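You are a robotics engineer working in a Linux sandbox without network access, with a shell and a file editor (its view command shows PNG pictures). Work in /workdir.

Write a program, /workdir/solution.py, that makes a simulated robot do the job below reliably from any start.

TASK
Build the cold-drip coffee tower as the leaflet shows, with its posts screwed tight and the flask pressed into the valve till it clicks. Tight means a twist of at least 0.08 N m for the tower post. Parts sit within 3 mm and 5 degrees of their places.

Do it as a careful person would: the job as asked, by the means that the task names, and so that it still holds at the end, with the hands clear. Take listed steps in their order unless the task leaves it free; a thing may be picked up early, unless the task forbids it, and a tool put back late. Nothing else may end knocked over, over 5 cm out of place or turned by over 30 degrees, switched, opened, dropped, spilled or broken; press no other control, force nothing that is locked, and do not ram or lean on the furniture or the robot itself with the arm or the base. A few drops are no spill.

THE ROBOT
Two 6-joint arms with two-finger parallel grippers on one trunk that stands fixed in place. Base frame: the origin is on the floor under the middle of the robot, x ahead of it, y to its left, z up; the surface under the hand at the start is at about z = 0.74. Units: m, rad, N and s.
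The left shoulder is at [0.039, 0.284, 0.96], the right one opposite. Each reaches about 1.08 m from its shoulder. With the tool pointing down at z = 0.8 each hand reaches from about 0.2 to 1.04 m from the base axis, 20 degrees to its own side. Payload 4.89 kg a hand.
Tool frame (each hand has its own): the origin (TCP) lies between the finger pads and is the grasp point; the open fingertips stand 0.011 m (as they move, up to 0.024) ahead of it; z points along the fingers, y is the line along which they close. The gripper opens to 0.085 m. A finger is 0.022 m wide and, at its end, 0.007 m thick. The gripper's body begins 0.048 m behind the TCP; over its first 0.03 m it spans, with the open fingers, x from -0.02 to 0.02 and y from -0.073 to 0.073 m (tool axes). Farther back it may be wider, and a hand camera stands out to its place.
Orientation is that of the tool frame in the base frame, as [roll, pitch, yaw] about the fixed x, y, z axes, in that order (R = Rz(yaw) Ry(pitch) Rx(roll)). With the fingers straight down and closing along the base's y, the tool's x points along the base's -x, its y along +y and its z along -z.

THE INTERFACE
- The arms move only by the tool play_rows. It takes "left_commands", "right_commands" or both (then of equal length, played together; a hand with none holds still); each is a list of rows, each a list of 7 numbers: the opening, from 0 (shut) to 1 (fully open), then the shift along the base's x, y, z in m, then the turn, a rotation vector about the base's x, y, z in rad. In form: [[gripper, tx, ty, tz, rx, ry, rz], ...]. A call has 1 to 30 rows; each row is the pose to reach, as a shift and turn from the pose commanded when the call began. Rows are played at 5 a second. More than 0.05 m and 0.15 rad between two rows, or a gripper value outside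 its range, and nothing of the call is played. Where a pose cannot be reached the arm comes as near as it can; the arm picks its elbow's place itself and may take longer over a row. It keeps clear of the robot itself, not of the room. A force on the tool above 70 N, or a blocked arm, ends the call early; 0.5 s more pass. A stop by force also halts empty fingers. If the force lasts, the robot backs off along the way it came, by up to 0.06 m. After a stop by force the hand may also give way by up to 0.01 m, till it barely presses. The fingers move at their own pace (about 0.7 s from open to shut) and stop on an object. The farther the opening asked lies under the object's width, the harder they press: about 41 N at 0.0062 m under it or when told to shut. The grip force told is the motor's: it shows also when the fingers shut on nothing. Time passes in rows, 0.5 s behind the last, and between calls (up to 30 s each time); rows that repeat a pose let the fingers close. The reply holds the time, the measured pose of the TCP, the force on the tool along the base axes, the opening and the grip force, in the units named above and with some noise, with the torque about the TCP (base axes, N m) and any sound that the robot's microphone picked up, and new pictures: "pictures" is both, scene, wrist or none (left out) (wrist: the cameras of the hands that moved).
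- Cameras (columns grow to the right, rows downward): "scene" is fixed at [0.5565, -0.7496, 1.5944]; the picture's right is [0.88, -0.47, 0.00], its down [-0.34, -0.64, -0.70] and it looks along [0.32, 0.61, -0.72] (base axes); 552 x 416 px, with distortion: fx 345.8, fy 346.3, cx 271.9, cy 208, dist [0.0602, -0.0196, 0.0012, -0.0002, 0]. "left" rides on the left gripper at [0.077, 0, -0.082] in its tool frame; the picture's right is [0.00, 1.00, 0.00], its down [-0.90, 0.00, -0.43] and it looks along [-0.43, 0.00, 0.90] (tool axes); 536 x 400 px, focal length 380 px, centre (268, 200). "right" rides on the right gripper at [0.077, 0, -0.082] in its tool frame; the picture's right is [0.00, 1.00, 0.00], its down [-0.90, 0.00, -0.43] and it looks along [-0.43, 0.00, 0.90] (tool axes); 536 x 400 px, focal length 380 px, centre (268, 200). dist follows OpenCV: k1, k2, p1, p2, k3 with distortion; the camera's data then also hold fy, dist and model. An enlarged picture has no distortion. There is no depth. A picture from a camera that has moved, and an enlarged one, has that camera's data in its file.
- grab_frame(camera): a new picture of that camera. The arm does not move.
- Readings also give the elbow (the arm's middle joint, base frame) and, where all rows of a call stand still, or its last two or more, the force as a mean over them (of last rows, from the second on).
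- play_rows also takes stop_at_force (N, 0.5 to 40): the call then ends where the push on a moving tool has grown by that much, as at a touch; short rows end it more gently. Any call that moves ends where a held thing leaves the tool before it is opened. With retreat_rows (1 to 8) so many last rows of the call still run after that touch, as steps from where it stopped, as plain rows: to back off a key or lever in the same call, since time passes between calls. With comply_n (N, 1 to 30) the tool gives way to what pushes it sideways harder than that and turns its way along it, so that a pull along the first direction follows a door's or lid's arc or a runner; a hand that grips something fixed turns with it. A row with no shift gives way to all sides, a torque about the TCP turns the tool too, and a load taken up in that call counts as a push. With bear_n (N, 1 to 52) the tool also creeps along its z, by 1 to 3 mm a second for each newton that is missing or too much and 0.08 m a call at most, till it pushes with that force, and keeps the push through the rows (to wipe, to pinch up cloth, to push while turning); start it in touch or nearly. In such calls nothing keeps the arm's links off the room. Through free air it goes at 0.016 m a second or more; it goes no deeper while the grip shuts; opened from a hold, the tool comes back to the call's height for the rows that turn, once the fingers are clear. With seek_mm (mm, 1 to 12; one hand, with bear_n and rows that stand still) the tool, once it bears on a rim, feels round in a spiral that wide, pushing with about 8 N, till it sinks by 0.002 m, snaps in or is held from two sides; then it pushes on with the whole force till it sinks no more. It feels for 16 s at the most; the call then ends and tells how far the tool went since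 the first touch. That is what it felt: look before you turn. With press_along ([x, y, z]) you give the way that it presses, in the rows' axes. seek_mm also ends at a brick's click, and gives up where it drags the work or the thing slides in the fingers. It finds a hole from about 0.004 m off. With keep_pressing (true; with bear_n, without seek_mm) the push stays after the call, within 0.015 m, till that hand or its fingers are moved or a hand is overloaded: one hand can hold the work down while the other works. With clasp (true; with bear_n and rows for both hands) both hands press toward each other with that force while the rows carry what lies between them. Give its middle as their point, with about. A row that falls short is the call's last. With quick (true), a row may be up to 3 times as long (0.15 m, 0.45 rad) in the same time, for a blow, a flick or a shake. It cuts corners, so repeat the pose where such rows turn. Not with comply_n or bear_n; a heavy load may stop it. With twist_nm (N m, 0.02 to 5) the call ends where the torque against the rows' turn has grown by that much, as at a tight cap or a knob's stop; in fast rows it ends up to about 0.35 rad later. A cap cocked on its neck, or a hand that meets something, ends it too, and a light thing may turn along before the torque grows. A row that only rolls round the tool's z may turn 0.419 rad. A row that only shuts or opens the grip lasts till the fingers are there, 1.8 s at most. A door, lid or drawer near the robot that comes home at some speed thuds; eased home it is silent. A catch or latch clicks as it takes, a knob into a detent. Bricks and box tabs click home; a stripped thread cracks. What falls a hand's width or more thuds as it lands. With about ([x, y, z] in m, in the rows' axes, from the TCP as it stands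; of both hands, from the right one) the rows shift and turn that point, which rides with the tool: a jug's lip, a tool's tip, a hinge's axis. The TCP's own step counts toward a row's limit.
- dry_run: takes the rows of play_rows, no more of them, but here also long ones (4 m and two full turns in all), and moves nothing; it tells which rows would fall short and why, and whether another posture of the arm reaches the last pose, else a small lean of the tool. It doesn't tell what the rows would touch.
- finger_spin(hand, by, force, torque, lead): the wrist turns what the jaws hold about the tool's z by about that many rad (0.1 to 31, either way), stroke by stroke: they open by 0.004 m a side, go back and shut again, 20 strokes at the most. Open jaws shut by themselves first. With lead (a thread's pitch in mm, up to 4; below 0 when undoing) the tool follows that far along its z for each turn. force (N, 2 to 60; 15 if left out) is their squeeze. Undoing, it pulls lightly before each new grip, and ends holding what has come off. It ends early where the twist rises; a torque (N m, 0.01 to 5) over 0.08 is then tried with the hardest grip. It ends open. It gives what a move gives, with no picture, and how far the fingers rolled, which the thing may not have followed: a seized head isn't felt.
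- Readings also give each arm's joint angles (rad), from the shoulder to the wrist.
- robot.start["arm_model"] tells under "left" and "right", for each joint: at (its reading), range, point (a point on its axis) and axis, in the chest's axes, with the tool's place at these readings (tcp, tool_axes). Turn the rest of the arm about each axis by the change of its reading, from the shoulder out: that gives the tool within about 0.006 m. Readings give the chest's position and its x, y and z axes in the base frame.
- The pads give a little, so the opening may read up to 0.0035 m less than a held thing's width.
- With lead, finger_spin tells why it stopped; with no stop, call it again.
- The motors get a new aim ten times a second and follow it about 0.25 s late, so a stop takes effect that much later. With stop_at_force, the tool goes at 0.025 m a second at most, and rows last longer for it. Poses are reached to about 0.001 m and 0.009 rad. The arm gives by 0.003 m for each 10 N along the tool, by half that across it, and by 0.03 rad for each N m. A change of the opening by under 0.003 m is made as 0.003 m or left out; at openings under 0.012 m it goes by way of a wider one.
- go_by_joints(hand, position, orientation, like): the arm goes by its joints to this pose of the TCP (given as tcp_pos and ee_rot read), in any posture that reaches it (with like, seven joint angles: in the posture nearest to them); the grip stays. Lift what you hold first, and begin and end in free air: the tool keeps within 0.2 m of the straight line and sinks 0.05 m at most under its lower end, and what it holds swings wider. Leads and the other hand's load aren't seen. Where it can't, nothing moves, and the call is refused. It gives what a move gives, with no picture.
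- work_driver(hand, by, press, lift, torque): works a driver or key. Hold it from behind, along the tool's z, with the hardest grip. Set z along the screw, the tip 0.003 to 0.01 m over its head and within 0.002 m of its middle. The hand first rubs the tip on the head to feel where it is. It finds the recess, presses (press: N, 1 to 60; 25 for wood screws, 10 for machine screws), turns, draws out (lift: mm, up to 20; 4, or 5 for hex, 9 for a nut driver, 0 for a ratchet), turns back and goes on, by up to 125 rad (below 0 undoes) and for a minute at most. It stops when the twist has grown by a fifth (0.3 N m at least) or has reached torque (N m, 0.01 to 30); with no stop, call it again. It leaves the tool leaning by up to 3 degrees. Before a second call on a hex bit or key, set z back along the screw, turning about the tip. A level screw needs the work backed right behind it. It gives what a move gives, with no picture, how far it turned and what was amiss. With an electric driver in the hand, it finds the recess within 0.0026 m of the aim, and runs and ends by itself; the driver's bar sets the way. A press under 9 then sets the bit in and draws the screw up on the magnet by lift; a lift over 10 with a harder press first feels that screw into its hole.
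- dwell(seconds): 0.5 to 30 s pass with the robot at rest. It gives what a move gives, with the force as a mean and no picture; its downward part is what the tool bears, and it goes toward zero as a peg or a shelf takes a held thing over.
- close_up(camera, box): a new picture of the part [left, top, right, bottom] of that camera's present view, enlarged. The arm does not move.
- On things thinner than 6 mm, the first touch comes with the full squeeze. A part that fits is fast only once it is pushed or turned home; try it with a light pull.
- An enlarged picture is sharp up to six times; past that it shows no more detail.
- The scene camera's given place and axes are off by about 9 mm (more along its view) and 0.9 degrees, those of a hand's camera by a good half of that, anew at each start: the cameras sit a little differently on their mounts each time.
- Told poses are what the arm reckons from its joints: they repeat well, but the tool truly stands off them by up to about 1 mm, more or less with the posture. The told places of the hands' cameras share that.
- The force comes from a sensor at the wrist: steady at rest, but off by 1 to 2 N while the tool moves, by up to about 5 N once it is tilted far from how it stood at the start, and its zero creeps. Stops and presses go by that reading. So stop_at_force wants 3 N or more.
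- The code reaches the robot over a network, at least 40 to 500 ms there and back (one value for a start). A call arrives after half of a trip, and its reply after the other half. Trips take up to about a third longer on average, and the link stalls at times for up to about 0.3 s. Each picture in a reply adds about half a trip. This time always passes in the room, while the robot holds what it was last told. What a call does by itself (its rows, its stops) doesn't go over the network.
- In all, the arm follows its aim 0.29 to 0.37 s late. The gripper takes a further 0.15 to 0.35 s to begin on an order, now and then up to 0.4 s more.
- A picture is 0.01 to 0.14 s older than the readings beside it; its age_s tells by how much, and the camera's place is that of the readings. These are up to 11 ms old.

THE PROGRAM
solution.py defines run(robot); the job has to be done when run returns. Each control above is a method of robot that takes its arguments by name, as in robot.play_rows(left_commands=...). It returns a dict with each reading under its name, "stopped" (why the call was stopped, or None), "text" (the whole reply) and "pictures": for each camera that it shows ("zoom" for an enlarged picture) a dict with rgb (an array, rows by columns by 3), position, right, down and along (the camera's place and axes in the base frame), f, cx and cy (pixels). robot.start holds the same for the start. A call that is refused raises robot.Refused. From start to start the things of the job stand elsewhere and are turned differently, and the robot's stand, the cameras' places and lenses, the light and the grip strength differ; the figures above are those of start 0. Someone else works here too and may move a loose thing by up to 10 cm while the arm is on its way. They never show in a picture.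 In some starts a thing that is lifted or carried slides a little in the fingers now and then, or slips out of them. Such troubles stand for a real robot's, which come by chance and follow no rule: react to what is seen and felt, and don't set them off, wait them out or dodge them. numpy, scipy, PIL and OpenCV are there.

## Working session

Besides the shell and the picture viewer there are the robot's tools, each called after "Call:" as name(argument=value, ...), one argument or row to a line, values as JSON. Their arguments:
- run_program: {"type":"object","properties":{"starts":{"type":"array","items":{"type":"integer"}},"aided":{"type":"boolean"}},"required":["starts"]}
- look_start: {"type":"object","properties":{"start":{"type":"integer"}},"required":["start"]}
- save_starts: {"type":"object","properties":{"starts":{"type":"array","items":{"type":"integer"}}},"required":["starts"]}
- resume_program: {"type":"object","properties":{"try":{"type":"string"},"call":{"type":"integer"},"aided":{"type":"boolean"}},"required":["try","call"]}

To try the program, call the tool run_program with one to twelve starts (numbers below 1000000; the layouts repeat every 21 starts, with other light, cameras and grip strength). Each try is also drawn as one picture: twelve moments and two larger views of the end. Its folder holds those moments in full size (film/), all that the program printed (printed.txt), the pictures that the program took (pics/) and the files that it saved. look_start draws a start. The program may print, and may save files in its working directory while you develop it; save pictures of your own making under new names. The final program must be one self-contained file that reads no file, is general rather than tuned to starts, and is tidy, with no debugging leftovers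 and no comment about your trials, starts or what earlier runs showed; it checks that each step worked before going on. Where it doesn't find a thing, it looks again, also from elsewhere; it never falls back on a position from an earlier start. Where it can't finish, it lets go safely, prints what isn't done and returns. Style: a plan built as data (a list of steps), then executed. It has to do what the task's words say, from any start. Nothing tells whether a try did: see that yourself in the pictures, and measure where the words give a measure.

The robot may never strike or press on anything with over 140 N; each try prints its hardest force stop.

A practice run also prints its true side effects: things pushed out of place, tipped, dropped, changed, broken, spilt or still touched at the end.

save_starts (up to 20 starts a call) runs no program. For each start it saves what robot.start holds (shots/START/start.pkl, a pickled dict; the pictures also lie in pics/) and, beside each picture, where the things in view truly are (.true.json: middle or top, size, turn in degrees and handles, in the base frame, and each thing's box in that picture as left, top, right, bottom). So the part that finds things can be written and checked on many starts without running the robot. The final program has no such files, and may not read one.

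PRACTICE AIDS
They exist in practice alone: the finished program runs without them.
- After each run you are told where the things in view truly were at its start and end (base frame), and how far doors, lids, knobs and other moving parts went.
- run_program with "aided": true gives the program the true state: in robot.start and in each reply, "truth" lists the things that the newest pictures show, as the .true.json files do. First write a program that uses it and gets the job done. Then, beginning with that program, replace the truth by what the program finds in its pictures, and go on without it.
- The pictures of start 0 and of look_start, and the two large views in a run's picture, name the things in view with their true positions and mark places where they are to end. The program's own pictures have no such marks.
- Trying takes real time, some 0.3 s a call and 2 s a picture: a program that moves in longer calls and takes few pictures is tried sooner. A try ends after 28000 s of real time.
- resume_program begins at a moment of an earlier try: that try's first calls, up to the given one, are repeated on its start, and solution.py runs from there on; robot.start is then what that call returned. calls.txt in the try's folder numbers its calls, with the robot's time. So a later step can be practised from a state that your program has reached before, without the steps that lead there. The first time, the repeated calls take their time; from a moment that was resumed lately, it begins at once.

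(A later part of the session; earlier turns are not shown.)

```bash
cd /workdir; cat src/i_*.py src/j_*.py
```

```text
# ---------------------------------------------------------------- building

LEAD, THREAD_DEPTH = 1.25, 3.5 * MM
TIGHT, WIDE, EASY = 0.14, 0.07, 4.0
RECESS_FLOOR = TABLE + 0.018


@dataclass(eq=False)
class Step:
    """A part goes onto another, with its lowest point so high above the other's. The last stretch is inside."""
    words: str
    action: object
    part: Kind = None
    onto: Kind = None
    height: float = 0
    inside: float = 0
    corner: int = None


def bearers(bench, step):
    """The built parts that take the step's part."""
    things = [thing for thing in bench.all(step.onto) if thing.state == 'built']
    if step.onto is POST:
        base = bench.all(BASE)[0].pose
        things.sort(key=lambda post: (bearing(base.inverse().place(post.pose.p)) + 1) % (2 * np.pi))
        return things if step.corner is None else things[step.corner:step.corner + 1]
    return things


def goal(bench, step):
    things = bearers(bench, step)
    middle = np.mean([thing.pose.p for thing in things], 0)
    frame = Pose(middle + step.height * MM * UP, yawed(bearing(things[0].pose.p - middle)))
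    if step.part is POST:
        return frame.shifted(HOLE_CIRCLE * MM * level(things[0].pose.yaw + THIRDS[step.corner]))
    return frame


def tower_stop(bench, step, thing):
    return Stop(bench, thing, goal(bench, step), False, step.inside * MM)


def next_part(bench, step):
    """A part for the step. Of several, one that isn't hemmed in by the others comes first."""
    return min((thing for thing in bench.all(step.part) if thing.state != 'built'),
               key=lambda thing: thing.pose.p[1] + thing.pose.p[0] / 2)


def foresee(bench, site, plan):
    """For each step that fits a part: the step, its part and the bench as it will be by then."""
    copies = {thing: Thing(thing.kind, thing.pose, thing.state) for thing in bench.things}
    later = replace(bench, things=list(copies.values()))
    base = later.all(BASE)[0]
    base.pose, base.state = Pose(site, base.pose.R), 'built'
    for step in plan:
        if step.onto:
            part = next_part(later, step)
            yield step, next(thing for thing in copies if copies[thing] is part), later, part
            part.pose, part.state = goal(later, step), 'built'


def plan_relay(bench, thing, site, later, part, step):
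    """A move to a free spot from which the part can go into the tower by the time of its step."""
    start, end = Stop(bench, thing, thing.pose, True), tower_stop(later, step, part)
    best, least = None, np.inf
    for count, pose in enumerate(free_spots(bench, thing, site)):
        onward = plan_move(Stop(later, part, pose, True), end)
        move = onward and plan_move(start, Stop(bench, thing, pose, False))
        if move and move.cost + onward.cost < least:
            best, least = move, move.cost + onward.cost
        if least < EASY + 0.3 * count:
            break
    return best


def probe_offsets(spread):
    """Shifts at which a part is tried: none, then rings of that spacing."""
    rings = [(1, 6)] if spread == 0.001 else [(1, 6), (2, 12)] if spread else []
    return [np.zeros(3)] + [ring * spread * level(2 * np.pi * k / count) for ring, count in rings for k in range(count)]


class Builder(Hands):
    def __init__(self, robot, plan):
        super().__init__(robot)
        self.plan, self.done = plan, {}

    def tower(self):
        return [thing for thing in self.bench.things if thing.state == 'built']

    def survey(self, step):
        bench, views = self.bench, []
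        for arm in self.arms.values():
            arm.shift(Pose(np.r_[arm.pose.p[:2], max(SAFE_HEIGHT, arm.pose.p[2])], arm.pose.R), 0.04)
        bench.things = []
        for arm in self.arms.values():
            for pose in survey_poses(arm.side):
                self.travel(arm, pose)
                views.append(arm.look())
        bench.map_table(views)
        bench.take_stock(views)
        bench.calibrate(views)
        for place in [(x, y, TABLE) for y in (-0.3, 0.0, 0.4) for x in (0.65, 0.9)]:
            if bench.missing():
                views.append(self.look_at(np.array(place), 0.5, (0.0, 0.3)))
                bench.take_stock(views)
        if set(bench.missing()) - {BLOCK}:
            raise Trouble('not in view: ' + ', '.join(kind.name for kind in bench.missing()))
        for arm in reversed(self.arms.values()):
            views += self.circle_base(arm)
        bench.calibrate(views)
        bench.refit(views)
        bench.calibrate(views)
        bench.map_table(views)
        audit(self)  # DEV

    def circle_base(self, arm):
        """Views of the base from near and far with the wrist rolled, which tell how the camera sits."""
        top, views = self.bench.all(BASE)[0].pose.p + BASE.height * UP, []
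        tilts, headings = (grid.ravel() for grid in np.meshgrid(np.arange(0, 0.8, 0.1), np.arange(-0.9, 1, 0.3)))
        leans = yawed(bearing(top - shoulder(arm.side)) + headings) @ pitched(tilts) @ FINGERS_DOWN
        for distance, roll in ((0.3, 2), (0.3, 0), (0.3, -2), (0.13, -2), (0.13, 0), (0.13, 2)):
            tools = backed(Pose(top, leans @ yawed(roll * SIDES[arm.side])), distance)
            cost = awkwardness(self.space(arm), [tools]) + tilts + 0.1 * np.abs(headings)
            if cost.min() < 2:
                self.travel(arm, tools[cost.argmin()])
                views.append(arm.look())
        return views

    def find_lost(self):
        for thing in self.bench.things:
            if thing.state == 'lost':
                self.find_again(thing)

    def relay(self, thing, move):
        self.set_down(self.take(thing, move), move.end, move.grip)

    def next_relay(self, site):
        """The next part to put aside, being in the base's way or out of reach once the tower stands, and its move."""
        hemmed_in = None
        for step, thing, later, part in foresee(self.bench, site, self.plan):
            if crowding(self.bench, thing, site[None])[0] > 0 and thing.kind is not POST or not plan_move(
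                    Stop(later, part, part.pose, True), tower_stop(later, step, part)):
                move = plan_relay(self.bench, thing, site, later, part, step)
                if move:
                    return thing, move
                if crowding(self.bench, thing, site[None])[0] > 0:
                    hemmed_in = thing
        if hemmed_in:
            raise Trouble('no way to put the %s aside' % hemmed_in.kind.name)
        return None

    def place_base(self, step):
        """Clears a site that both arms reach, and slides the base there."""
        base, site = self.bench.all(BASE)[0], choose_site(self.bench)
        say('site', site, 'from', base.pose.p)  # DEV
        for _ in range(20):
            self.find_lost()
            relay = self.next_relay(site)
            if relay:
                self.relay(*relay)
            elif norm(site - base.pose.p) > 0.008:
                self.slide_base(base, site)
            else:
                base.state = 'built'
                return base
        raise Trouble('the base did not get to its site')

    def slide_base(self, base, site):
        """Draws the base along by its recess, with the fingers shut."""
        way = (site - base.pose.p) / norm(site - base.pose.p)
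        tilts, headings, rolls = (grid.ravel() for grid in np.meshgrid(np.arange(0, 0.7, 0.1), np.arange(-1.2, 1.3, 0.3),
                                                                       np.arange(12) * np.pi / 6))
        options = []
        for arm in self.arms.values():
            turns = yawed(bearing(base.pose.p - shoulder(arm.side)) + headings) @ pitched(tilts) @ FINGERS_DOWN @ yawed(rolls)
            tips = np.linspace(base.pose.p + 0.014 * way, site + 0.026 * way, 5) + (RECESS_FLOOR - TABLE) * UP
            tips = np.vstack([tips, tips[[0, -1]] + STANDOFF * UP])
            cost = 2 * tilts + 0.3 * np.abs(np.sin(rolls)) + awkwardness(
                Space(arm.side, self.bench.drums(base), hand_spheres(0)), [backed(Pose(tip, turns), fingertip(0)) for tip in tips])
            options.append((cost.min(), arm, backed(Pose(tips[0], turns[cost.argmin()]), fingertip(0))))
        least, arm, tool = min(options, key=lambda option: option[0])
        if least == np.inf:
            raise Trouble('the base is out of reach')
        arm.opening, before = 0.0, base.pose.p
        self.travel(arm, tool.shifted(STANDOFF * UP))
        self.locate(base, self.look(arm))
        if any(thing.state == 'lost' for thing in self.bench.things):
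            return
        tool = tool.shifted(base.pose.p - before)
        arm.shift(tool.shifted(0.02 * UP))
        arm.way_out = tool.shifted(STANDOFF * UP)
        if not arm.feel(tool.shifted(-0.008 * UP), 4, 0.002):
            raise Trouble('the fingers did not find the recess')
        say('recess at', (arm.pose.p - tool.p) / MM, arm.side, 'tilt', np.degrees(np.arccos(-tool.R[2, 2])))  # DEV
        whole = site - base.pose.p + 0.012 * way
        count = int(norm(whole) / 0.004) + 1
        for rows in np.array_split(np.arange(count), count // 30 + 1):
            arm.rows([[*(whole * (row + 1) / count), 0, 0, 0] for row in range(len(rows))], bear_n=15, press_along=[0, 0, -1])
        base.pose, arm.way_out = Pose(site, base.pose.R), arm.pose.shifted(STANDOFF * UP)
        self.leave(arm)
        views = [self.look_at(site, 0.33, (0.0, 0.2))]
        if not self.bench.search(base, views, False):
            base.state = 'lost'
        say('base now', (base.pose.p - site) / MM)  # DEV

    def fit_part(self, step):
        """Takes a part, by way of a free spot if it has to be gripped anew, and seats it in the tower."""
        self.find_lost()
        bench, thing = self.bench, next_part(self.bench, step)
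        for _ in range(2):
            move = plan_move(Stop(bench, thing, thing.pose, True), tower_stop(bench, step, thing))
            if move:
                break
            relay = plan_relay(bench, thing, bench.all(BASE)[0].pose.p, bench, thing, step)
            if relay:
                self.relay(thing, relay)
        else:
            raise Trouble('no grip takes the %s to its place' % thing.kind.name)
        arm = self.take(thing, move)
        self.carry(arm, move.end, move.grip)
        self.seat(arm, step)
        if thing.kind is FLASK:
            self.press(arm, goal(bench, step))
        self.let_go(arm)
        thing.pose = alike(thing, goal(bench, step))
        self.confirm(thing, self.look(arm))
        return thing

    def sight_tower(self, view, turned=False):
        """Fits the tower's place, and then its heading too, which is only little off unless it may have been turned."""
        base = self.bench.all(BASE)[0]
        before = base.pose
        for yaw, reaches in ((FIRM, (12, 6)), (0.1, (8, 4, 2) if turned else (3, 2))):
            body = fit([Body(self.tower(), [0.01, 0.01, FIRM, FIRM, FIRM, yaw], Pose(base.pose.p))],
                       [view], self.bench.present(), reaches)
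        say('  tower', (base.pose.p - before.p)[:2] / MM, np.degrees(wrapped(base.pose.yaw - before.yaw)), 'support', body.support, body.marks)  # DEV
        show(view, self.tower(), self.bench.present())  # DEV
        if not body.found:
            raise Trouble('the tower is not where it was')

    def aim_at(self, arm, step):
        """Looks at the load and the tower, and sets the load right above its place."""
        view, things = self.look(arm), bearers(self.bench, step)
        self.check_hold(arm, view)
        self.sight_tower(view)
        place = goal(self.bench, step)
        if step.onto is not BASE:
            ghosts = [Thing(thing.kind, thing.pose) for thing in things]
            body = fit([Body(ghosts, STANDING, Pose(place.p))], [view], self.bench.present(*things), (3, 2))
            say('  bearer', (ghosts[0].pose.p - things[0].pose.p)[:2] / MM, 'merit', body.merit, body.marks)  # DEV
            show(view, ghosts, self.bench.present(*things))  # DEV
            place = place.shifted((ghosts[0].pose.p - things[0].pose.p).clip(-0.0015, 0.0015) * (body.merit > 0.5))
        arm.shift(arm.holding_at(Pose(np.r_[place.p[:2], arm.load.pose.p[2]], place.R)))
        arm.way_out = Pose(np.r_[arm.aim.p[:2], arm.way_out.p[2]], arm.aim.R)
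        return place

    def seat(self, arm, step):
        """Aims, from near by in the end, and feels the load into its place. After a miss it looks again."""
        hover = step.inside * MM + 0.05
        for spread in (0, 0.001, 0.0015, 0.0025):
            place = self.aim_at(arm, step)
            if arm.load.pose.p[2] - place.p[2] > hover + 0.05:
                if arm.feel(arm.holding_at(place.shifted(hover * UP)), 6):
                    raise Trouble('the hand met the tower')
                place = self.aim_at(arm, step)
            if step.part is POST:
                self.gauge(arm, place)
            slack = min(0.003, step.inside * MM / 2) + 0.008 * (step.part is FLASK)
            if any(self.lower(arm, place.shifted(offset), slack) for offset in probe_offsets(spread)):
                return
            arm.shift(arm.aim.shifted(max(0, place.p[2] + hover - arm.load.pose.p[2]) * UP), 0.008)
        raise Trouble('the %s does not go into its place' % step.part.name)

    def gauge(self, arm, place):
        """Touches the base beside the hole with the post, which tells how far it reaches below the fingers."""
        base = self.bench.all(BASE)[0].pose
        spot = Pose(base.p + 0.85 * (place.p - base.p) * [1, 1, 0] + BASE.height * UP)
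        arm.shift(arm.holding_at(Pose(np.r_[spot.p[:2], arm.load.pose.p[2]])))
        if not arm.feel(arm.holding_at(spot.shifted(0.006 * UP))):
            if not arm.feel(arm.holding_at(spot.shifted(-0.03 * UP)), 4, 0.002):
                raise Trouble('the post does not reach the base')
        say('  gauge', (arm.load.pose.p - spot.p) / MM)  # DEV
        arm.hold = arm.hold.shifted((spot.p - arm.load.pose.p)[2] * arm.pose.R[2])
        arm.nudge(0.003 * UP)

    def lower(self, arm, place, slack):
        """Lowers the load over this place and gives way to sideways pushes. Tells whether it came within the slack."""
        def height():
            return arm.load.pose.p[2] - place.p[2]
        arm.nudge((arm.holding_at(place).p - arm.aim.p) * [1, 1, 0])
        free, blocks = arm.force, 0
        for _ in range(14):
            near = height() < 0.012
            touched = arm.feel(arm.aim.shifted(-(height() + 0.005 if near else min(height() - 0.008, 0.04)) * UP),
                               4, 0.002 if near else 0.004)
            arm.nudge(-0.001 * touched * UP)
            push = arm.force - free
            say('  lower', touched, (arm.load.pose.p - place.p) / MM, 'push', push)  # DEV
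            blocked, sideways = touched and push[2] > 2, push * [1, 1, 0]
            if height() < (slack if blocked else -0.003):
                return True
            blocks += blocked
            if blocked and (norm(sideways) < 1.2 or blocks > 3):
                break
            if norm(sideways) > 1.2:
                arm.nudge(0.0015 * blocked * UP + sideways * (0.0007 / norm(sideways) if blocked else 0.00015))
        arm.nudge(0.003 * UP)
        return False

    def press(self, arm, place):
        """Presses the flask down till it clicks, and keeps the push upright as it grows."""
        for _ in range(22):
            arm.nudge(np.array([0, 0, -0.001]) + 0.0001 * arm.force * [1, 1, 0])
            say('  press', (arm.load.pose.p - place.p) / MM, arm.force, arm.width / MM)  # DEV
            if 'click' in arm.reply['text']:
                say(arm.reply['text'][-300:], list(arm.reply)[-5:])  # DEV
                break
            if arm.force[2] > 50:
                break
        arm.look()  # DEV
        arm.shift(arm.aim.shifted(0.0003 * max(arm.force[2], 0) * UP))

    def confirm(self, thing, view):
        """Checks that a part that was let go of has stayed in its place, from the side too if that isn't clear."""
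        views = [view]
        for _ in range(3):
            ghost = Thing(thing.kind, thing.pose)
            body = fit([Body([ghost], STANDING, Pose(thing.pose.p))], views[-1:], self.bench.present(thing), (5, 3, 2))
            say('confirm', thing.kind.name, (ghost.pose.p - thing.pose.p) / MM, 'merit', body.merit, body.support, body.marks)  # DEV
            show(views[-1], [ghost], self.bench.present(thing))  # DEV
            if body.merit > 0.4 and norm(ghost.pose.p - thing.pose.p) < 0.004:
                thing.state = 'built'
                return
            views.append(self.look_at(thing.middle, 0.3, (0.6, 0.9), views))
            self.sight_tower(views[-1])
        thing.state = 'lost'
        raise Trouble('the %s did not stay in its place' % thing.kind.name)

    def screw_post(self, step):
        """Turns the post by its shaft till the twist rises."""
        post, options = self.done[self.plan[self.plan.index(step) - 1]], []
        tools = (post.pose @ grips(POST)[0].tool).spun(np.arange(24) * np.pi / 12)
        for arm in self.arms.values():
            cost = awkwardness(Space(arm.side, self.bench.drums(), hand_spheres(WIDE)), [tools])
            cost += norm(tools.p - arm.pose.p, axis=1) + 0.05 * norm(turn_of(tools.R @ arm.pose.R.T), axis=1)
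            options.append((cost.min(), arm, tools[cost.argmin()]))
        least, arm, tool = min(options, key=lambda option: option[0])
        if least == np.inf:
            raise Trouble('the post is out of reach')
        arm.set_opening(WIDE)
        self.travel(arm, tool)
        stop, rolled = None, 0
        while not stop and rolled < 30:
            stop = arm.call('finger_spin', hand=arm.side, by=31 - rolled, force=25, torque=TIGHT, lead=LEAD)
            rolled += max(abs(arm.reply['fingers rolled']), 1)
        say('screwed', arm.side, stop, rolled, (arm.pose.p - tool.p) / MM)  # DEV
        arm.set_opening(WIDE)
        if not stop or 'torque' not in stop:
            raise Trouble('the post did not come tight')
        post.pose = post.pose.shifted(-THREAD_DEPTH * UP)
        self.sight_tower(self.look_at(self.bench.all(BASE)[0].middle, 0.48, (0.0, 0.2, 0.4)), turned=True)
        return post

    def recover(self):
        """Gets the hands clear, and puts a part that is still held back where it was taken from."""
        for arm in self.arms.values():
            if arm.load and arm.width < arm.opening + 0.002:
                arm.load.state, arm.load = 'lost', None
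            self.leave(arm)
            if arm.load:
                self.set_down(arm, arm.origin.start, arm.origin.grip)
        self.done = {step: thing for step, thing in self.done.items() if not thing or thing.state == 'built'}
# ---------------------------------------------------------------- the leaflet's steps

FIT, SCREW = Builder.fit_part, Builder.screw_post
PLAN = [
    Step('find the parts', Builder.survey),
    Step('set the base in its place', Builder.place_base),
    Step('stand the first post in its hole', FIT, POST, BASE, height=20, inside=4, corner=0),
    Step('screw the first post tight', SCREW),
    Step('stand the second post in its hole', FIT, POST, BASE, height=20, inside=4, corner=1),
    Step('screw the second post tight', SCREW),
    Step('stand the third post in its hole', FIT, POST, BASE, height=20, inside=4, corner=2),
    Step('screw the third post tight', SCREW),
    Step('put the carafe in the recess', FIT, CARAFE, BASE, height=18, inside=6),
    Step('put the funnel on the carafe', FIT, FUNNEL, CARAFE, height=93, inside=7),
    Step('slide the large holder down the posts', FIT, LARGE_HOLDER, POST, height=134.5, inside=162.5),
    Step('put the cup in the large holder', FIT, CUP, LARGE_HOLDER, height=-3, inside=18),
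    Step('lay the spreader in the cup', FIT, SPREADER, CUP, height=74, inside=24),
    Step('put the small holder on the posts', FIT, SMALL_HOLDER, POST, height=270, inside=27),
    Step('cap the first post', FIT, FINIAL, POST, height=285, inside=12, corner=0),
    Step('cap the second post', FIT, FINIAL, POST, height=285, inside=12, corner=1),
    Step('cap the third post', FIT, FINIAL, POST, height=285, inside=12, corner=2),
    Step('put the valve in the small holder', FIT, VALVE, SMALL_HOLDER, height=-9, inside=24),
    Step('press the flask into the valve till it clicks', FIT, FLASK, VALVE, height=32, inside=20),
    Step('put the lid on the flask', FIT, LID, FLASK, height=117, inside=8),
]
ATTEMPTS = 3


def run(robot):
    builder, attempts = Builder(robot, PLAN), dict.fromkeys(PLAN, 0)
    restore(builder)  # DEV
    while len(builder.done) < len(PLAN):
        step = next(step for step in PLAN if step not in builder.done)
        if attempts[step] == ATTEMPTS:
            break
        attempts[step] += 1
        checkpoint(builder, step)  # DEV
        try:
            builder.done[step] = step.action(builder, step)
        except Trouble as trouble:
            print('%s: %s' % (step.words, trouble))
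            say('TROUBLE', trouble)  # DEV
            try:
                builder.recover()
            except Trouble as trouble:
                print('while getting clear:', trouble)
    for step in PLAN:
        if step not in builder.done:
            print('not done:', step.words)
            break  # DEV
```

```bash
cd /workdir; cat dev.py; cat ed.py lib.py; ls tweak.py; ls runs/022_start2 | head -80 | tr '\n' ' '
```

```text
# ---- development helpers (not part of the final program)
import pickle, time
class View0:
    def __init__(s, arm, pic): s.pic=pic
def keep(name, arm, pic=None, **more):
    pic = pic or arm.reply['pictures'][arm.side]
    pickle.dump(dict(pic=pic, side=arm.side, tcp=arm.pose.p, R=arm.pose.R, width=arm.width, truth=arm.reply.get('truth'), **more), open(name+'.pkl','wb'))
    cv2.imwrite(name+'.png', pic['rgb'][..., ::-1])
KINDS = {'weighted tower base':BASE,'tower post':POST,'glass carafe':CARAFE,'china funnel':FUNNEL,'large cup holder':LARGE_HOLDER,'small cup holder':SMALL_HOLDER,'grounds cup':CUP,'drip spreader':SPREADER,'brass finial':FINIAL,'drip valve':VALVE,'water flask':FLASK,'flask lid':LID}
def true_things(truth):
    out=[]
    for t in truth:
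        k=KINDS.get(t['name'])
        if not k: continue
        c=np.array(t['centre'],float); yaw=np.radians(t['yaw']); R=yawed(yaw+np.pi/2)
        if t['tilt']>2 and k is FLASK and t.get('handles'):
            a=np.array(t['handles'][0])-c; R=swing(UP,a/norm(a))
        p=c-R@UP*k.height/2
        if k in (LARGE_HOLDER,SMALL_HOLDER): p=p-R@[0.0185,0,0]
        if t['tilt']==0 and abs(p[2]-TABLE)<0.001: p[2]=TABLE
        out.append(Thing(k,Pose(p,R)))
    return out
class FakeArm:
    def __init__(s, side): s.side=side; s.mount=CAMERA; s.table_tint=None
def load_views(pattern, arms=None):
    import glob
    arms = arms or {s:FakeArm(s) for s in SIDES}; out=[]
    for f in sorted(glob.glob(pattern)):
        d=pickle.load(open(f,'rb')); a=arms[d['side']]; a.pose=Pose(d['tcp'],d['R']); a.width=d['width']
        v=View(a,d['pic']); v.raw=d['pic']['rgb']; v.name=f.split('/')[-1][:-4]; v.data=d; out.append(v)
    return out
def overlay(view, things, others=(), scale=2, reach=2, crop=None):
    im=cv2.resize(view.raw,None,fx=scale,fy=scale,interpolation=cv2.INTER_CUBIC); allp=[]
    for t in things:
        for P,N,c in view.outline(t,view.hulls({*things,*others})):
            if not len(P): continue
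            uv=view.project(t.pose.place(P)); q,g,h=view.edges(uv,N,c,reach); allp.append(uv)
            for a,b,k,m in zip(uv,q,g,h):
                ok=k*m>0.35 and norm(a-b)<1.5
                cv2.circle(im,tuple((((a+.5)*scale-.5)*8).round().astype(int)),8,(0,255,0) if ok else (0,200,255) if k>0.5 and norm(a-b)<1 else (255,0,255),-1,shift=3)
    if crop and allp:
        c=(np.vstack(allp).min(0)+np.vstack(allp).max(0))/2*scale
        im=cv2.getRectSubPix(im,(crop,crop),tuple(map(float,c.round())))
    return im[::-1,::-1]
def sheet(ims, cols, name='v/a.png'):
    h=max(i.shape[0] for i in ims); w=max(i.shape[1] for i in ims); M=np.zeros(((len(ims)+cols-1)//cols*h,cols*w,3),np.uint8)
    for k,i in enumerate(ims): M[k//cols*h:k//cols*h+i.shape[0],k%cols*w:k%cols*w+i.shape[1]]=i
    cv2.imwrite(name,M[...,::-1])
LOG=[]
STATE=dict(n=0,calls=0,quiet=False,shown=0)
def say(*a):
    if STATE['quiet']: return
    def f(x):
        if isinstance(x,np.ndarray): return '['+' '.join(('%.3f' if 0.4<abs(x.ravel()[-1])<1.3 and x.size==3 and 0.4<x[0]<1.2 and 0.73<x[2]<1.3 and abs(x[1])<0.8 else '%.1f')%v for v in x.ravel())+']'
        if isinstance(x,(float,np.floating)): return '%.2f'%x
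        return str(x)
    with open('log.txt','a') as o: print('%d/%d'%(STATE['calls'],STATE['n']),*map(f,a),file=o)
def note(*a):
    with open('trace.txt','a') as o: print('     ',*[x.round(1) if isinstance(x,np.ndarray) else x for x in a],file=o)
def trace(arm,control,k):
    r=arm.reply; rows=k.get(arm.side+'_commands',[[0]*7]); extra={a:b for a,b in r.items() if not a.startswith(('left','right','chest')) and a not in ('text','pictures','time_s','truth') and b is not None}
    with open('trace.txt','a') as o: print(STATE['calls'],'t%.0f'%r['time_s'],arm.side[0],control[:6],len(rows),(np.array(rows[-1][1:4])/MM).round(1),'p',(arm.pose.p/MM).round(1),'F',arm.force,'T',r[arm.side+'_ft_torque'],'w%.1f'%(arm.width/MM),str(extra)[:150] if extra else '',file=o)
def errors(arm):
    out=[]; T=true_things(arm.reply.get('truth') or [])
    for t in STATE['builder'].bench.things:
        c=[u for u in T if u.kind is t.kind]
        if c and t.state in ('held','built'):
            u=min(c,key=lambda u:norm(u.middle-t.middle)); e=(u.middle-t.middle)/MM
            if t.state=='held' or norm(e)>1.8: out.append('%s%s %s t%.0f'%('*'*(t.state=='held'),t.kind.name[:5],e.round(1),[x['tilt'] for x in arm.reply['truth'] if KINDS.get(x['name']) is t.kind and norm(np.array(x['centre'])-u.middle)<0.03][0]))
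    if out: say('    true-est',*out)
def remember(arm):
    STATE['n']+=1; pic=arm.reply['pictures'][arm.side]
    pickle.dump(dict(pic=pic,side=arm.side,tcp=arm.pose.p,R=arm.pose.R,width=arm.width,mount=(arm.mount.p,arm.mount.R),tint=arm.table_tint,
        truth=arm.reply.get('truth'),things=[(t.kind.name,t.pose.p,t.pose.R,t.state) for t in STATE['builder'].bench.things]),open('view%03d.pkl'%STATE['n'],'wb'))
    STATE['raw']=pic['rgb']; errors(arm)
def show(view,things,others):
    view.raw=STATE['raw']; im=overlay(view,things,others,scale=1); STATE['shown']+=1
    im=np.ascontiguousarray(im); cv2.putText(im,'%d %s'%(STATE['n'],things[0].kind.name),(4,392),0,0.6,(255,255,0),2)
    cv2.imwrite('fit%03d_%03d.jpg'%(STATE['n'],STATE['shown']),im[...,::-1],[cv2.IMWRITE_JPEG_QUALITY,92])
def audit(b):
    say('mounts',*[(CAMERA.inverse()@a.mount).p/MM for a in b.arms.values()],[(t.kind.name,t.middle.round(3)[:2].tolist()) for t in b.bench.things if t.kind in (FLASK,BLOCK)])
ALLK={k.name:k for k in (BASE,POST,CARAFE,FUNNEL,LARGE_HOLDER,SMALL_HOLDER,CUP,SPREADER,FINIAL,VALVE,FLASK,LID,RACK,BLOCK)}
def checkpoint(b,step):
    k=b.plan.index(step); say('== step',k,step.words,'t',max(a.reply['time_s'] for a in b.arms.values()),'cpu',round(time.process_time()),'MB',__import__('resource').getrusage(0).ru_maxrss//1024)
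    T=b.bench.things
    pickle.dump(dict(things=[(t.kind.name,t.pose.p,t.pose.R,t.state) for t in T],edge=b.bench.edge,leaflet=b.bench.leaflet,calls=STATE['calls'],n=STATE['n'],
        arms={s:(a.mount.p,a.mount.R,a.table_tint,a.opening) for s,a in b.arms.items()},done={b.plan.index(s):(T.index(t) if t in T else None) for s,t in b.done.items()}),open('state%02d_%d.pkl'%(k,STATE['calls']),'wb'))
def load_state(b,f):
    d=pickle.load(open(f,'rb')) if isinstance(f,str) else f; T=[Thing(ALLK[n],Pose(p,R),s) for n,p,R,s in d['things']]
    b.bench.things,b.bench.edge,b.bench.leaflet=T,d['edge'],d['leaflet']
    for s,(p,R,tint,o) in d['arms'].items(): a=b.arms[s]; a.mount,a.table_tint,a.opening=Pose(p,R),tint,o
    b.done={b.plan[k]:(None if i is None else T[i]) for k,i in d['done'].items()}; STATE['calls'],STATE['n']=d['calls'],d['n']
RESUME=None
def restore(b):
    STATE['builder']=b
    class Counting:
        def __init__(s,r): s.r=r; s.Refused=r.Refused
        def __getattr__(s,name):
            def f(**k):
                STATE['calls']+=1; return getattr(s.r,name)(**k)
            return f
    for a in b.arms.values(): a.robot=Counting(a.robot)
    if RESUME:
        import base64; load_state(b,pickle.loads(base64.b64decode(RESUME)))
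def load_view(f):
    d=pickle.load(open(f,'rb')); a=FakeArm(d['side']); a.pose=Pose(d['tcp'],d['R']); a.width=d['width']; a.mount=Pose(*d['mount']); a.table_tint=d['tint']
    v=View(a,d['pic']); v.raw=d['pic']['rgb']; v.things=[Thing(ALLK[n],Pose(p,R),s) for n,p,R,s in d['things']]; v.truth=d['truth']; return v
def wire(v,pose,profiles,box,scale=4):
    x0,y0,x1,y1=box; im=cv2.resize(v.raw[y0:y1,x0:x1],None,fx=scale,fy=scale,interpolation=cv2.INTER_CUBIC).astype(float)
    im=np.clip((im-im.mean())*1.8+130,0,255).astype(np.uint8)
    for prof,col in profiles:
        uv=v.project(pose.place(np.vstack([ring(*p) for p in prof]))); h=cv2.convexHull(uv.astype(np.float32))[:,0]
        for a,b in zip(h,np.roll(h,-1,0)):
            for s in np.arange(0,1,5/max(norm(b-a),5)):
                q=a+(b-a)*s; cv2.circle(im,tuple((((q-[x0,y0]+.5)*scale-.5)*8).round().astype(int)),8,col,-1,shift=3)
    return im[::-1,::-1]
def sub(f,a,b,n=1):
    s=open(f).read(); assert s.count(a)>=1,(f,a); open(f,'w').write(s.replace(a,b) if n==0 else s.replace(a,b,n))
def between(f,a,b,new):
    s=open(f).read(); i=s.index(a); j=s.index(b,i) if b else len(s); open(f,'w').write(s[:i]+new+s[j:])
import glob
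A,B,C,D,E,F,G,H,I,J=sorted(glob.glob('/workdir/src/*.py'))[:10]
import glob
for f in sorted(glob.glob('/workdir/src/*.py')): exec(compile(open(f).read(),f,'exec'))
exec(open('/workdir/dev.py').read())
np.set_printoptions(suppress=True,linewidth=160,precision=3)
calls.txt film film.png fit021_001.jpg fit022_002.jpg fit023_003.jpg fit024_004.jpg fit026_005.jpg fit027_006.jpg fit028_007.jpg fit028_008.jpg fit029_009.jpg fit030_010.jpg fit031_011.jpg fit032_012.jpg fit033_013.jpg fit033_014.jpg fit034_015.jpg fit035_016.jpg fit036_017.jpg fit037_018.jpg fit038_019.jpg fit038_020.jpg fit039_021.jpg fit040_022.jpg fit041_023.jpg fit042_024.jpg fit043_025.jpg fit043_026.jpg fit044_027.jpg fit044_028.jpg fit045_029.jpg fit045_030.jpg fit046_031.jpg fit047_032.jpg fit048_033.jpg fit049_034.jpg fit049_035.jpg fit049_036.jpg fit050_037.jpg fit050_038.jpg fit050_039.jpg fit051_040.jpg fit052_041.jpg fit053_042.jpg fit054_043.jpg fit054_044.jpg fit055_045.jpg fit056_046.jpg fit057_047.jpg fit058_048.jpg fit058_049.jpg fit058_050.jpg fit059_051.jpg fit060_052.jpg fit061_053.jpg fit062_054.jpg fit062_055.jpg fit062_056.jpg fit063_057.jpg fit064_058.jpg fit065_059.jpg fit066_060.jpg fit066_061.jpg fit066_062.jpg fit067_063.jpg fit068_064.jpg fit068_065.jpg fit069_066.jpg fit074_067.jpg fit075_068.jpg fit076_069.jpg fit076_070.jpg fit076_071.jpg fit077_072.jpg fit078_073.jpg fit079_074.jpg fit080_075.jpg fit080_076.jpg fit080_077.jpg ls: cannot access 'tweak.py': No such file or directory
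```

```bash
cd /workdir/runs/022_start2; cat printed.txt | cut -c1-250; awk '/== step 17/{f=1} f' log.txt | cut -c1-220 | head -90
```

```text
slide the large holder down the posts: the tower is not where it was
put the small holder on the posts: the fingers met something on their way to the small holder
press the flask into the valve till it clicks: the right arm fell short
while getting clear: the right arm fell short
press the flask into the valve till it clicks: the tower is not where it was
press the flask into the valve till it clicks: no clear way for the right arm
not done: press the flask into the valve till it clicks
416/89 == step 17 put the valve in the small holder t 1294.70 cpu 180 MB 388
416/89 take valve right tilt 25.00 over
419/90     true-est finia [ 5.370e+01 -1.161e+02 -1.000e-01] t0
419/90 locate valve [0.2 0.3 -0.0] tilt 0.00 support 1.00
422/90   width 38.00 force [2.1 -1.2 0.2]
423/91     true-est *valve [-1.  -1.1 -0. ] t0 finia [ 5.370e+01 -1.161e+02 -1.000e-01] t0
423/91   stands 0.65 [0.0 0.5 0.0]
427/92     true-est *valve [-0.1 -1.3  0.2] t0
427/92   hold was 0.66 scan -0:0.61 -0:0.61 11:0.38 11:0.41 16:0.36 17:0.35 21:0.33 28:0.36
427/92   tower [-0.8 1.1] 0.09 support 0.89 174
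427/92   bearer [-0.2 -0.5] merit 0.87 67
431/92   lower False [-0.5 -0.1 40.5] push [-0.2 -0.0 0.5]
433/92   lower False [0.4 -0.2 8.2] push [-0.2 0.1 0.8]
435/92   lower True [-0.3 -0.1 -0.3] push [-0.5 0.4 2.3]
438/93 confirm valve [-0.8 -0.6 -0.0] merit 0.77 0.79 62
438/93 == step 18 press the flask into the valve till it clicks t 1346.80 cpu 184 MB 388
438/93 take flask right tilt 65.00 under
440/94     true-est valve [-0.2 -1.8 -0.5] t0 finia [ 1.275e+02 -1.200e+01 -1.000e-01] t0
440/94 locate flask [5.5 -1.2 -4.7] tilt 62.94 support 0.40
441/94 TROUBLE the right arm fell short
442/94 == step 18 press the flask into the valve till it clicks t 1358.00 cpu 185 MB 388
442/94 take flask right tilt 65.00 over
445/95     true-est valve [-0.2 -1.8 -0.5] t0 finia [ 1.275e+02 -1.200e+01 -1.000e-01] t0
445/95 locate flask [-4.0 0.4 0.5] tilt 63.56 support 0.43
448/95   width 47.60 force [1.8 -0.4 0.1]
449/96     true-est *flask [-2.7 -2.3  0.4] t65 valve [-0.2 -1.8 -0.5] t0 finia [ 1.275e+02 -1.200e+01 -1.000e-01] t0
449/96   stands 0.52 [0.5 0.5 0.1]
454/97     true-est *flask [-1.2 -0.6 -2.2] t2 valve [-0.2 -1.8 -0.5] t0 finia [ 1.275e+02 -1.200e+01 -1.000e-01] t0
454/97   hold was 0.52 scan 0:0.54 0:0.54 11:0.47 12:0.51 12:0.49 20:0.32 21:0.22 27:0.25
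454/97   tower [0.0 0.0] 0.00 support 0.00 0
454/97 TROUBLE the tower is not where it was
459/98     true-est *flask [-2.9 -2.4 -0.8] t64 valve [-0.2 -1.8 -0.5] t0 finia [ 1.275e+02 -1.200e+01 -1.000e-01] t0
459/98   hold was 0.52 scan -0:0.51 2:0.31 6:0.21 12:0.14 15:0.15 20:0.15 23:0.14 29:0.15
462/98 set down flask [0.917 -0.314 0.751] True [0.1 -0.1 1.6]
464/98 == step 18 press the flask into the valve till it clicks t 1435.10 cpu 201 MB 388
464/98 take flask right tilt 65.00 over
466/99     true-est valve [-0.2 -1.8 -0.5] t0 finia [ 1.275e+02 -1.200e+01 -1.000e-01] t0
466/99 locate flask [-3.8 6.6 -1.0] tilt 62.35 support 0.42
469/99   width 46.80 force [1.0 -0.1 -0.2]
470/100   stands 0.54 [-1.2 0.5 0.2]
471/100 TROUBLE no clear way for the right arm
473/101   hold was 0.54 scan -0:0.58 1:0.35 7:0.23 11:0.15 15:0.15 20:0.14 24:0.14 29:0.17
476/101 set down flask [0.917 -0.314 0.751] True [0.0 -0.4 -1.3]
```

View /workdir/runs/022_start2/film.png

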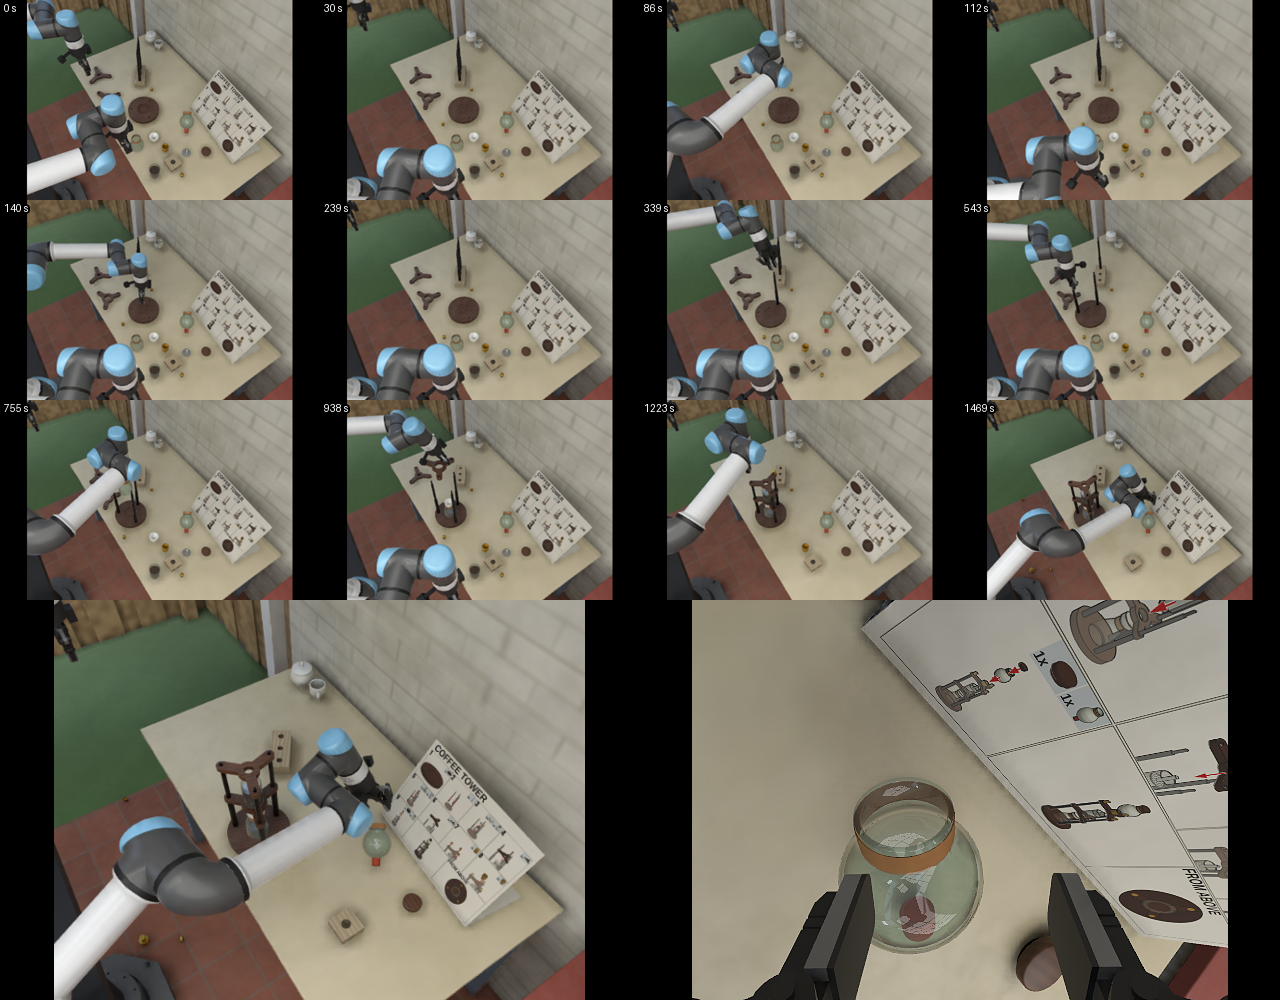

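```bash
cd /workdir/runs/022_start2; ls film; ls | grep -v -E "^(fit|view|state)"; awk '/== step 13/{f=1} /== step 17/{f=0} f' log.txt | cut -c1-200 | head -90; tail -5 calls.txt
```

```text
00_0s.png
01_30s.png
02_86s.png
03_112s.png
04_140s.png
05_239s.png
06_339s.png
07_543s.png
08_755s.png
09_938s.png
10_1223s.png
11_1469s.png
calls.txt
film
film.png
log.txt
pics
printed.txt
solution.py
trace.txt
317/68 == step 13 put the small holder on the posts t 1077.00 cpu 168 MB 388
317/68 take small holder left tilt 0.00 under
320/69     true-est base [-1.2 -1.8  0. ] t0 large [-1.1 -1.4  0.5] t0 cup [-1.2 -1.8  0. ] t0 sprea [-1.5 -1.1 -1. ] t0
320/69 locate small holder [0.1 0.2 0.0] tilt 0.00 support 0.84
322/69 TROUBLE the fingers met something on their way to the small holder
323/69 == step 13 put the small holder on the posts t 1093.80 cpu 168 MB 388
325/70     true-est base [-1.2 -1.8  0. ] t0 large [-1.1 -1.4  0.5] t0 cup [-1.2 -1.8  0. ] t0 sprea [-1.5 -1.1 -1. ] t0
327/71     true-est base [-1.2 -1.8  0. ] t0 large [-1.1 -1.4  0.5] t0 cup [-1.2 -1.8  0. ] t0 sprea [-1.5 -1.1 -1. ] t0
329/72     true-est base [-1.2 -1.8  0. ] t0 large [-1.1 -1.4  0.5] t0 cup [-1.2 -1.8  0. ] t0 sprea [-1.5 -1.1 -1. ] t0
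331/73     true-est base [-1.2 -1.8  0. ] t0 large [-1.1 -1.4  0.5] t0 cup [-1.2 -1.8  0. ] t0 sprea [-1.5 -1.1 -1. ] t0
331/73 found again small holder [0.660 0.458 0.747] tilt 0.00
331/73 take small holder left tilt 0.00 under
333/74     true-est base [-1.2 -1.8  0. ] t0 large [-1.1 -1.4  0.5] t0 cup [-1.2 -1.8  0. ] t0 sprea [-1.5 -1.1 -1. ] t0
333/74 locate small holder [0.4 0.1 -0.0] tilt 0.00 support 0.82
336/74   width 27.90 force [0.0 -0.4 2.4]
337/75     true-est base [-1.2 -1.8  0. ] t0 large [-1.1 -1.4  0.5] t0 *small [ 0.2 -0.4 -0. ] t0 cup [-1.2 -1.8  0. ] t0 sprea [-1.5 -1.1 -1. ] t0
337/75   stands 0.91 [-0.2 0.1 -0.0]
340/76     true-est base [-1.2 -1.8  0. ] t0 large [-1.1 -1.4  0.5] t0 *small [-0.1 -0.2  0.4] t0 cup [-1.2 -1.8  0. ] t0 sprea [-1.5 -1.1 -1. ] t0
340/76   hold was 0.92 scan 0:0.98 0:0.98 0:0.98 0:0.98 0:0.98 20:0.11 26:0.18 28:0.17
340/76   swung 1.00
340/76   tower [-0.2 -1.3] -0.42 support 0.71 250
340/76   bearer [-0.0 0.2] merit 0.64 113
344/76   lower False [-0.9 -0.1 39.9] push [0.3 -0.6 0.3]
346/76   lower False [-0.8 -0.1 8.3] push [0.4 -0.3 -0.1]
348/76   lower True [-0.6 0.0 -0.1] push [0.4 -1.0 2.4]
351/77 confirm small holder [-1.1 0.6 -0.0] merit 1.00 1.00 43
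351/77 == step 14 cap the first post t 1151.50 cpu 172 MB 388
351/77 take finial right tilt 25.00 over
354/78 locate finial [-0.6 -0.2 -0.0] tilt 0.00 support 1.00
357/78   width 17.50 force [1.6 -0.7 -0.2]
358/79     true-est *finia [-1.1 -1.  -0. ] t0
358/79   stands 0.71 [-0.4 0.5 -0.2]
361/80     true-est *finia [ 0.1 -0.5 -0.3] t0
361/80   hold was 0.71 scan -0:0.67 -0:0.69 8:0.33 8:0.32 19:0.27 24:0.36 24:0.34 26:0.45
361/80   tower [-0.5 0.4] 0.38 support 0.87 142
361/80   bearer [0.2 -0.3] merit 0.00 5
365/80   lower False [0.1 -0.1 39.7] push [-0.5 0.3 0.4]
367/80   lower False [0.1 0.0 8.3] push [0.0 -0.2 0.3]
369/80   lower True [-0.2 -0.1 -0.2] push [0.3 0.1 3.1]
372/81 confirm finial [0.4 -0.2 -0.0] merit 0.59 0.48 29
372/81 == step 15 cap the second post t 1197.90 cpu 175 MB 388
372/81 take finial right tilt 0.00 under
375/82 locate finial [-0.4 1.5 0.0] tilt 0.00 support 0.97
378/82   width 17.90 force [1.7 -0.7 -0.1]
379/83     true-est *finia [-0.3 -1.7  0.4] t1
379/83   stands 0.78 [-0.3 0.2 0.0]
382/84     true-est *finia [ 0.6 -1.4  0.2] t0
382/84   hold was 0.75 scan 0:0.75 1:0.52 8:0.41 13:0.33 13:0.27 21:0.46 22:0.36 27:0.29
382/84   tower [-0.2 0.5] -0.05 support 0.96 132
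382/84   bearer [0.1 0.5] merit 0.00 9
386/84   lower False [-0.3 0.1 39.5] push [-0.0 -0.4 -0.0]
388/84   lower False [0.1 0.5 9.2] push [-0.3 1.2 2.7]
391/84   lower True [-0.0 0.7 -0.3] push [0.1 0.0 2.9]
394/85 confirm finial [0.4 0.5 -0.0] merit 0.77 0.77 30
394/85 == step 16 cap the third post t 1245.10 cpu 178 MB 388
394/85 take finial left tilt 25.00 over
398/86 locate finial [0.1 -1.1 -0.0] tilt 0.00 support 0.96
401/86   width 17.50 force [-0.1 -1.1 0.8]
402/87     true-est *finia [-0.8  0.4 -0. ] t0
402/87   stands 0.68 [-0.3 0.2 -0.1]
405/88     true-est *finia [-0.3 -0.4 -0.2] t1
405/88   hold was 0.71 scan -0:0.58 -0:0.60 6:0.31 11:0.27 16:0.33 16:0.32 24:0.24 30:0.36
405/88   tower [0.6 -0.6] -0.22 support 1.00 40
405/88   bearer [0.0 0.0] merit 0.00 0
409/88   lower False [0.3 -0.2 39.8] push [0.2 -0.1 0.2]
411/88   lower False [-0.0 -0.5 9.1] push [-1.1 0.3 3.2]
413/88   lower True [-0.3 -0.4 -0.5] push [-1.6 1.0 2.9]
416/89 confirm finial [-0.3 -0.4 -0.0] merit 0.65 0.67 27
474 1458.4 s play_rows
475 1462.2 s play_rows
476 1464.7 s play_rows
477 1466.3 s play_rows
478 1468.7 s play_rows
```

```bash
cd /workdir/runs/022_start2; awk '$1==438{f=1} f' trace.txt | cut -c1-230 | grep -v "^  *off" | head -50
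```

```text
438 t1347 r play_r 1 [0. 0. 0.] p [ 699.8  -18.7 1151.1] F [ 1.5 -0.4 -0.2] T [0.05, 0.21, -0.03] w47.6 
439 t1354 r play_r 20 [ 244.7 -180.2 -264.4] p [ 945.3 -198.9  887.4] F [ 1.4 -0.7  0.1] T [0.09, 0.19, -0.05] w65.7 
440 t1354 r play_r 1 [0. 0. 0.] p [ 945.2 -198.8  887.4] F [ 1.5 -0.6  0.3] T [0.08, 0.22, -0.05] w65.7 
441 t1357 r play_r 7 [ 30.6 -32.3   9.1] p [ 967.9 -224.7  893.5] F [ 2.1 -0.9  0. ] T [0.14, 0.3, 0.0] w65.7 
442 t1358 r play_r 3 [ 7.6 -6.3  2.7] p [ 967.1 -226.5  893.4] F [ 2.2 -0.4 -0.3] T [0.09, 0.32, -0.01] w65.7 
443 t1365 r play_r 22 [-27.6  14.4  -3.1] p [ 939.7 -212.3  890.4] F [ 2.3 -0.7  0.3] T [0.11, 0.32, 0.08] w65.7 
444 t1368 r play_r 10 [ 4.3  8.4 -3.2] p [ 943.7 -203.9  887.9] F [ 1.7 -0.6  0.4] T [0.08, 0.24, -0.03] w65.7 
445 t1369 r play_r 1 [0. 0. 0.] p [ 943.7 -203.8  887.8] F [ 1.7 -0.5  0.2] T [0.07, 0.23, -0.04] w65.7 
446 t1371 r play_r 5 [ 21.2 -19.7   7.8] p [ 964.7 -223.   895.7] F [ 2.3 -0.8  0. ] T [0.1, 0.34, -0.01] w65.7 
447 t1375 r play_r 16 [  9.1  -4.6 -79.4] p [ 973.4 -228.1  816.1] F [ 1.9 -0.8  0. ] T [0.13, 0.26, 0.02] w65.7 
448 t1378 r play_r 2 [0. 0. 0.] p [ 973.5 -228.1  816. ] F [ 1.8 -0.4  0.1] T [0.08, 0.26, 0.01] w47.6 
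449 t1378 r play_r 1 [0. 0. 0.] p [ 973.5 -228.1  816. ] F [ 1.7 -0.6  0.4] T [0.13, 0.24, 0.02] w47.6 
450 t1381 r play_r 8 [ 0.  0. 80.] p [ 973.7 -228.   895.8] F [ 2.5 -0.7 -1.8] T [0.18, 0.29, 0.0] w47.6 
451 t1392 r play_r 20 [-304.5   34.5  127.7] p [ 669.5 -193.9 1024.1] F [ 2.2 -1.1 -2.4] T [0.17, 0.37, -0.06] w47.6 
452 t1397 r play_r 20 [-27.3  25.2 115.4] p [ 642.2 -167.9 1139.4] F [ 0.2 -0.6 -1.8] T [0.02, 0.03, -0.02] w47.6 
453 t1400 r play_r 13 [ 52.4 150.4 113.1] p [ 694.8  -17.5 1252.1] F [-0.3  0.2 -1.4] T [-0.02, 0.05, -0.02] w47.6 
454 t1401 r play_r 1 [0. 0. 0.] p [ 694.9  -17.8 1252. ] F [-0.6  0.  -1.4] T [-0.02, 0.01, 0.0] w47.6 
455 t1403 r play_r 2 [0. 0. 0.] p [ 694.9  -17.8 1252. ] F [-0.4  0.  -1.4] T [-0.02, 0.04, -0.01] w47.6 
456 t1415 r play_r 23 [ -71.1 -151.8 -172.2] p [ 623.7 -169.5 1080.1] F [ 1.6 -1.4 -2.2] T [0.13, 0.24, -0.21] w47.6 
457 t1420 r play_r 20 [ 223.4  -41.5 -131.5] p [ 847.1 -211.7  948.8] F [ 2.4  0.1 -1.3] T [0.04, 0.34, 0.12] w47.6 
458 t1422 r play_r 10 [124.1 -13.8 -52.5] p [ 970.7 -225.   896.5] F [ 1.8 -0.8 -1.5] T [0.2, 0.19, -0.04] w47.6 
459 t1423 r play_r 1 [0. 0. 0.] p [ 970.7 -225.   896.5] F [ 1.7 -1.  -1.6] T [0.2, 0.19, -0.03] w47.6 
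460 t1425 r play_r 2 [-0.   0.   1.2] p [ 970.9 -225.2  897.2] F [ 1.7 -0.4 -1.6] T [0.12, 0.19, -0.06] w47.6 
461 t1429 r play_r 16 [ -0.    0.  -75.2] p [ 970.9 -225.2  821.4] F [ 1.9 -0.7 -1.4] T [0.19, 0.24, -0.04] w47.6 
462 t1431 r play_r 10 [  0.   0. -14.] p [ 971.1 -224.8  816.8] F [ 2.5 -0.4  0.8] T [0.1, 0.28, -0.02] w47.6 {'stopped': "stopped in row 7 (right hand): the force on the tool changed by as much as was asked; the commanded pose no
463 t1433 r play_r 2 [0. 0. 0.] p [ 971.1 -224.8  816.7] F [ 1.8 -0.6  0.2] T [0.12, 0.29, -0.04] w57.2 
464 t1435 r play_r 8 [-0.  -0.2 78.8] p [ 970.8 -224.8  895.7] F [ 2.2 -0.6 -0.4] T [0.07, 0.26, -0.06] w57.2 
465 t1438 r play_r 3 [-27.6  21.7  -8.7] p [ 943.9 -203.2  886.9] F [ 2.3 -1.3 -0.3] T [0.15, 0.27, -0.03] w65.3 
466 t1439 r play_r 1 [0. 0. 0.] p [ 943.9 -203.1  886.7] F [ 2.1 -1.  -0.1] T [0.11, 0.26, -0.03] w65.3 
467 t1441 r play_r 6 [-11.1  32.8 -26.1] p [ 932.4 -171.2  861.9] F [ 1.1 -0.4  0. ] T [0.05, 0.12, -0.07] w65.3 {'the right wrist leant on something, up to 29 N': '', 'heard': 'thud, thud, thud, thud'}
468 t1445 r play_r 16 [ 40.4 -48.9 -48.8] p [ 972.9 -219.3  811.8] F [0.8 0.2 0. ] T [-0.01, 0.07, -0.1] w65.3 {'the right forearm leant on something, up to 51 N': '', 'heard': 'thud, thud, thud, thud', 'hardest press of base, tru
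469 t1447 r play_r 2 [0. 0. 0.] p [ 972.8 -219.5  811.7] F [ 1.  -0.1 -0.2] T [-0.04, 0.08, -0.1] w46.8 {'hardest press of base, trunk or arm so far': '44 N'}
470 t1448 r play_r 1 [0. 0. 0.] p [ 972.8 -219.5  811.7] F [ 0.5 -0.2  0.1] T [-0.01, 0.06, -0.05] w46.8 {'hardest press of base, trunk or arm so far': '44 N'}
471 t1450 r play_r 8 [ 0.  0. 80.] p [ 972.7 -219.3  892.4] F [ 0.8 -0.4 -2.3] T [0.07, 0.0, -0.1] w46.8 {'hardest press of base, trunk or arm so far': '44 N'}
472 t1456 r play_r 6 [-0.  -4.4  3.2] p [ 972.5 -224.1  894.8] F [ 2.  -0.7 -1.9] T [0.13, 0.22, -0.07] w46.8 {'hardest press of base, trunk or arm so far': '44 N'}
473 t1457 r play_r 1 [0. 0. 0.] p [ 972.6 -224.   895.3] F [ 2.1 -0.5 -1.7] T [0.11, 0.23, -0.08] w46.8 {'hardest press of base, trunk or arm so far': '44 N'}
474 t1458 r play_r 2 [-0.   0.   0.4] p [ 972.6 -224.   895.3] F [ 2.1 -0.9 -1.7] T [0.16, 0.24, -0.06] w46.8 {'hardest press of base, trunk or arm so far': '44 N'}
475 t1462 r play_r 15 [  0.    0.  -74.4] p [ 972.1 -224.2  820.7] F [ 2.  -0.7 -1.2] T [0.19, 0.25, -0.01] w46.8 {'hardest press of base, trunk or arm so far': '44 N'}
476 t1465 r play_r 10 [  0.   0. -14.] p [ 973.  -223.9  813.4] F [ 3.1 -0.5  0.6] T [0.1, 0.38, -0.08] w46.8 {'stopped': "stopped in row 9 (right hand): the force on the tool changed by as much as was asked; the commanded pose no
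477 t1466 r play_r 2 [0. 0. 0.] p [ 973.  -223.9  813.4] F [ 3.1 -0.6  0.1] T [0.08, 0.42, -0.1] w56.4 {'hardest press of base, trunk or arm so far': '44 N'}
478 t1469 r play_r 8 [-0.3  0.2 81.7] p [ 972.5 -223.8  895. ] F [ 2.1 -0.7 -0.5] T [0.07, 0.26, -0.04] w56.4 {'hardest press of base, trunk or arm so far': '44 N'}
```

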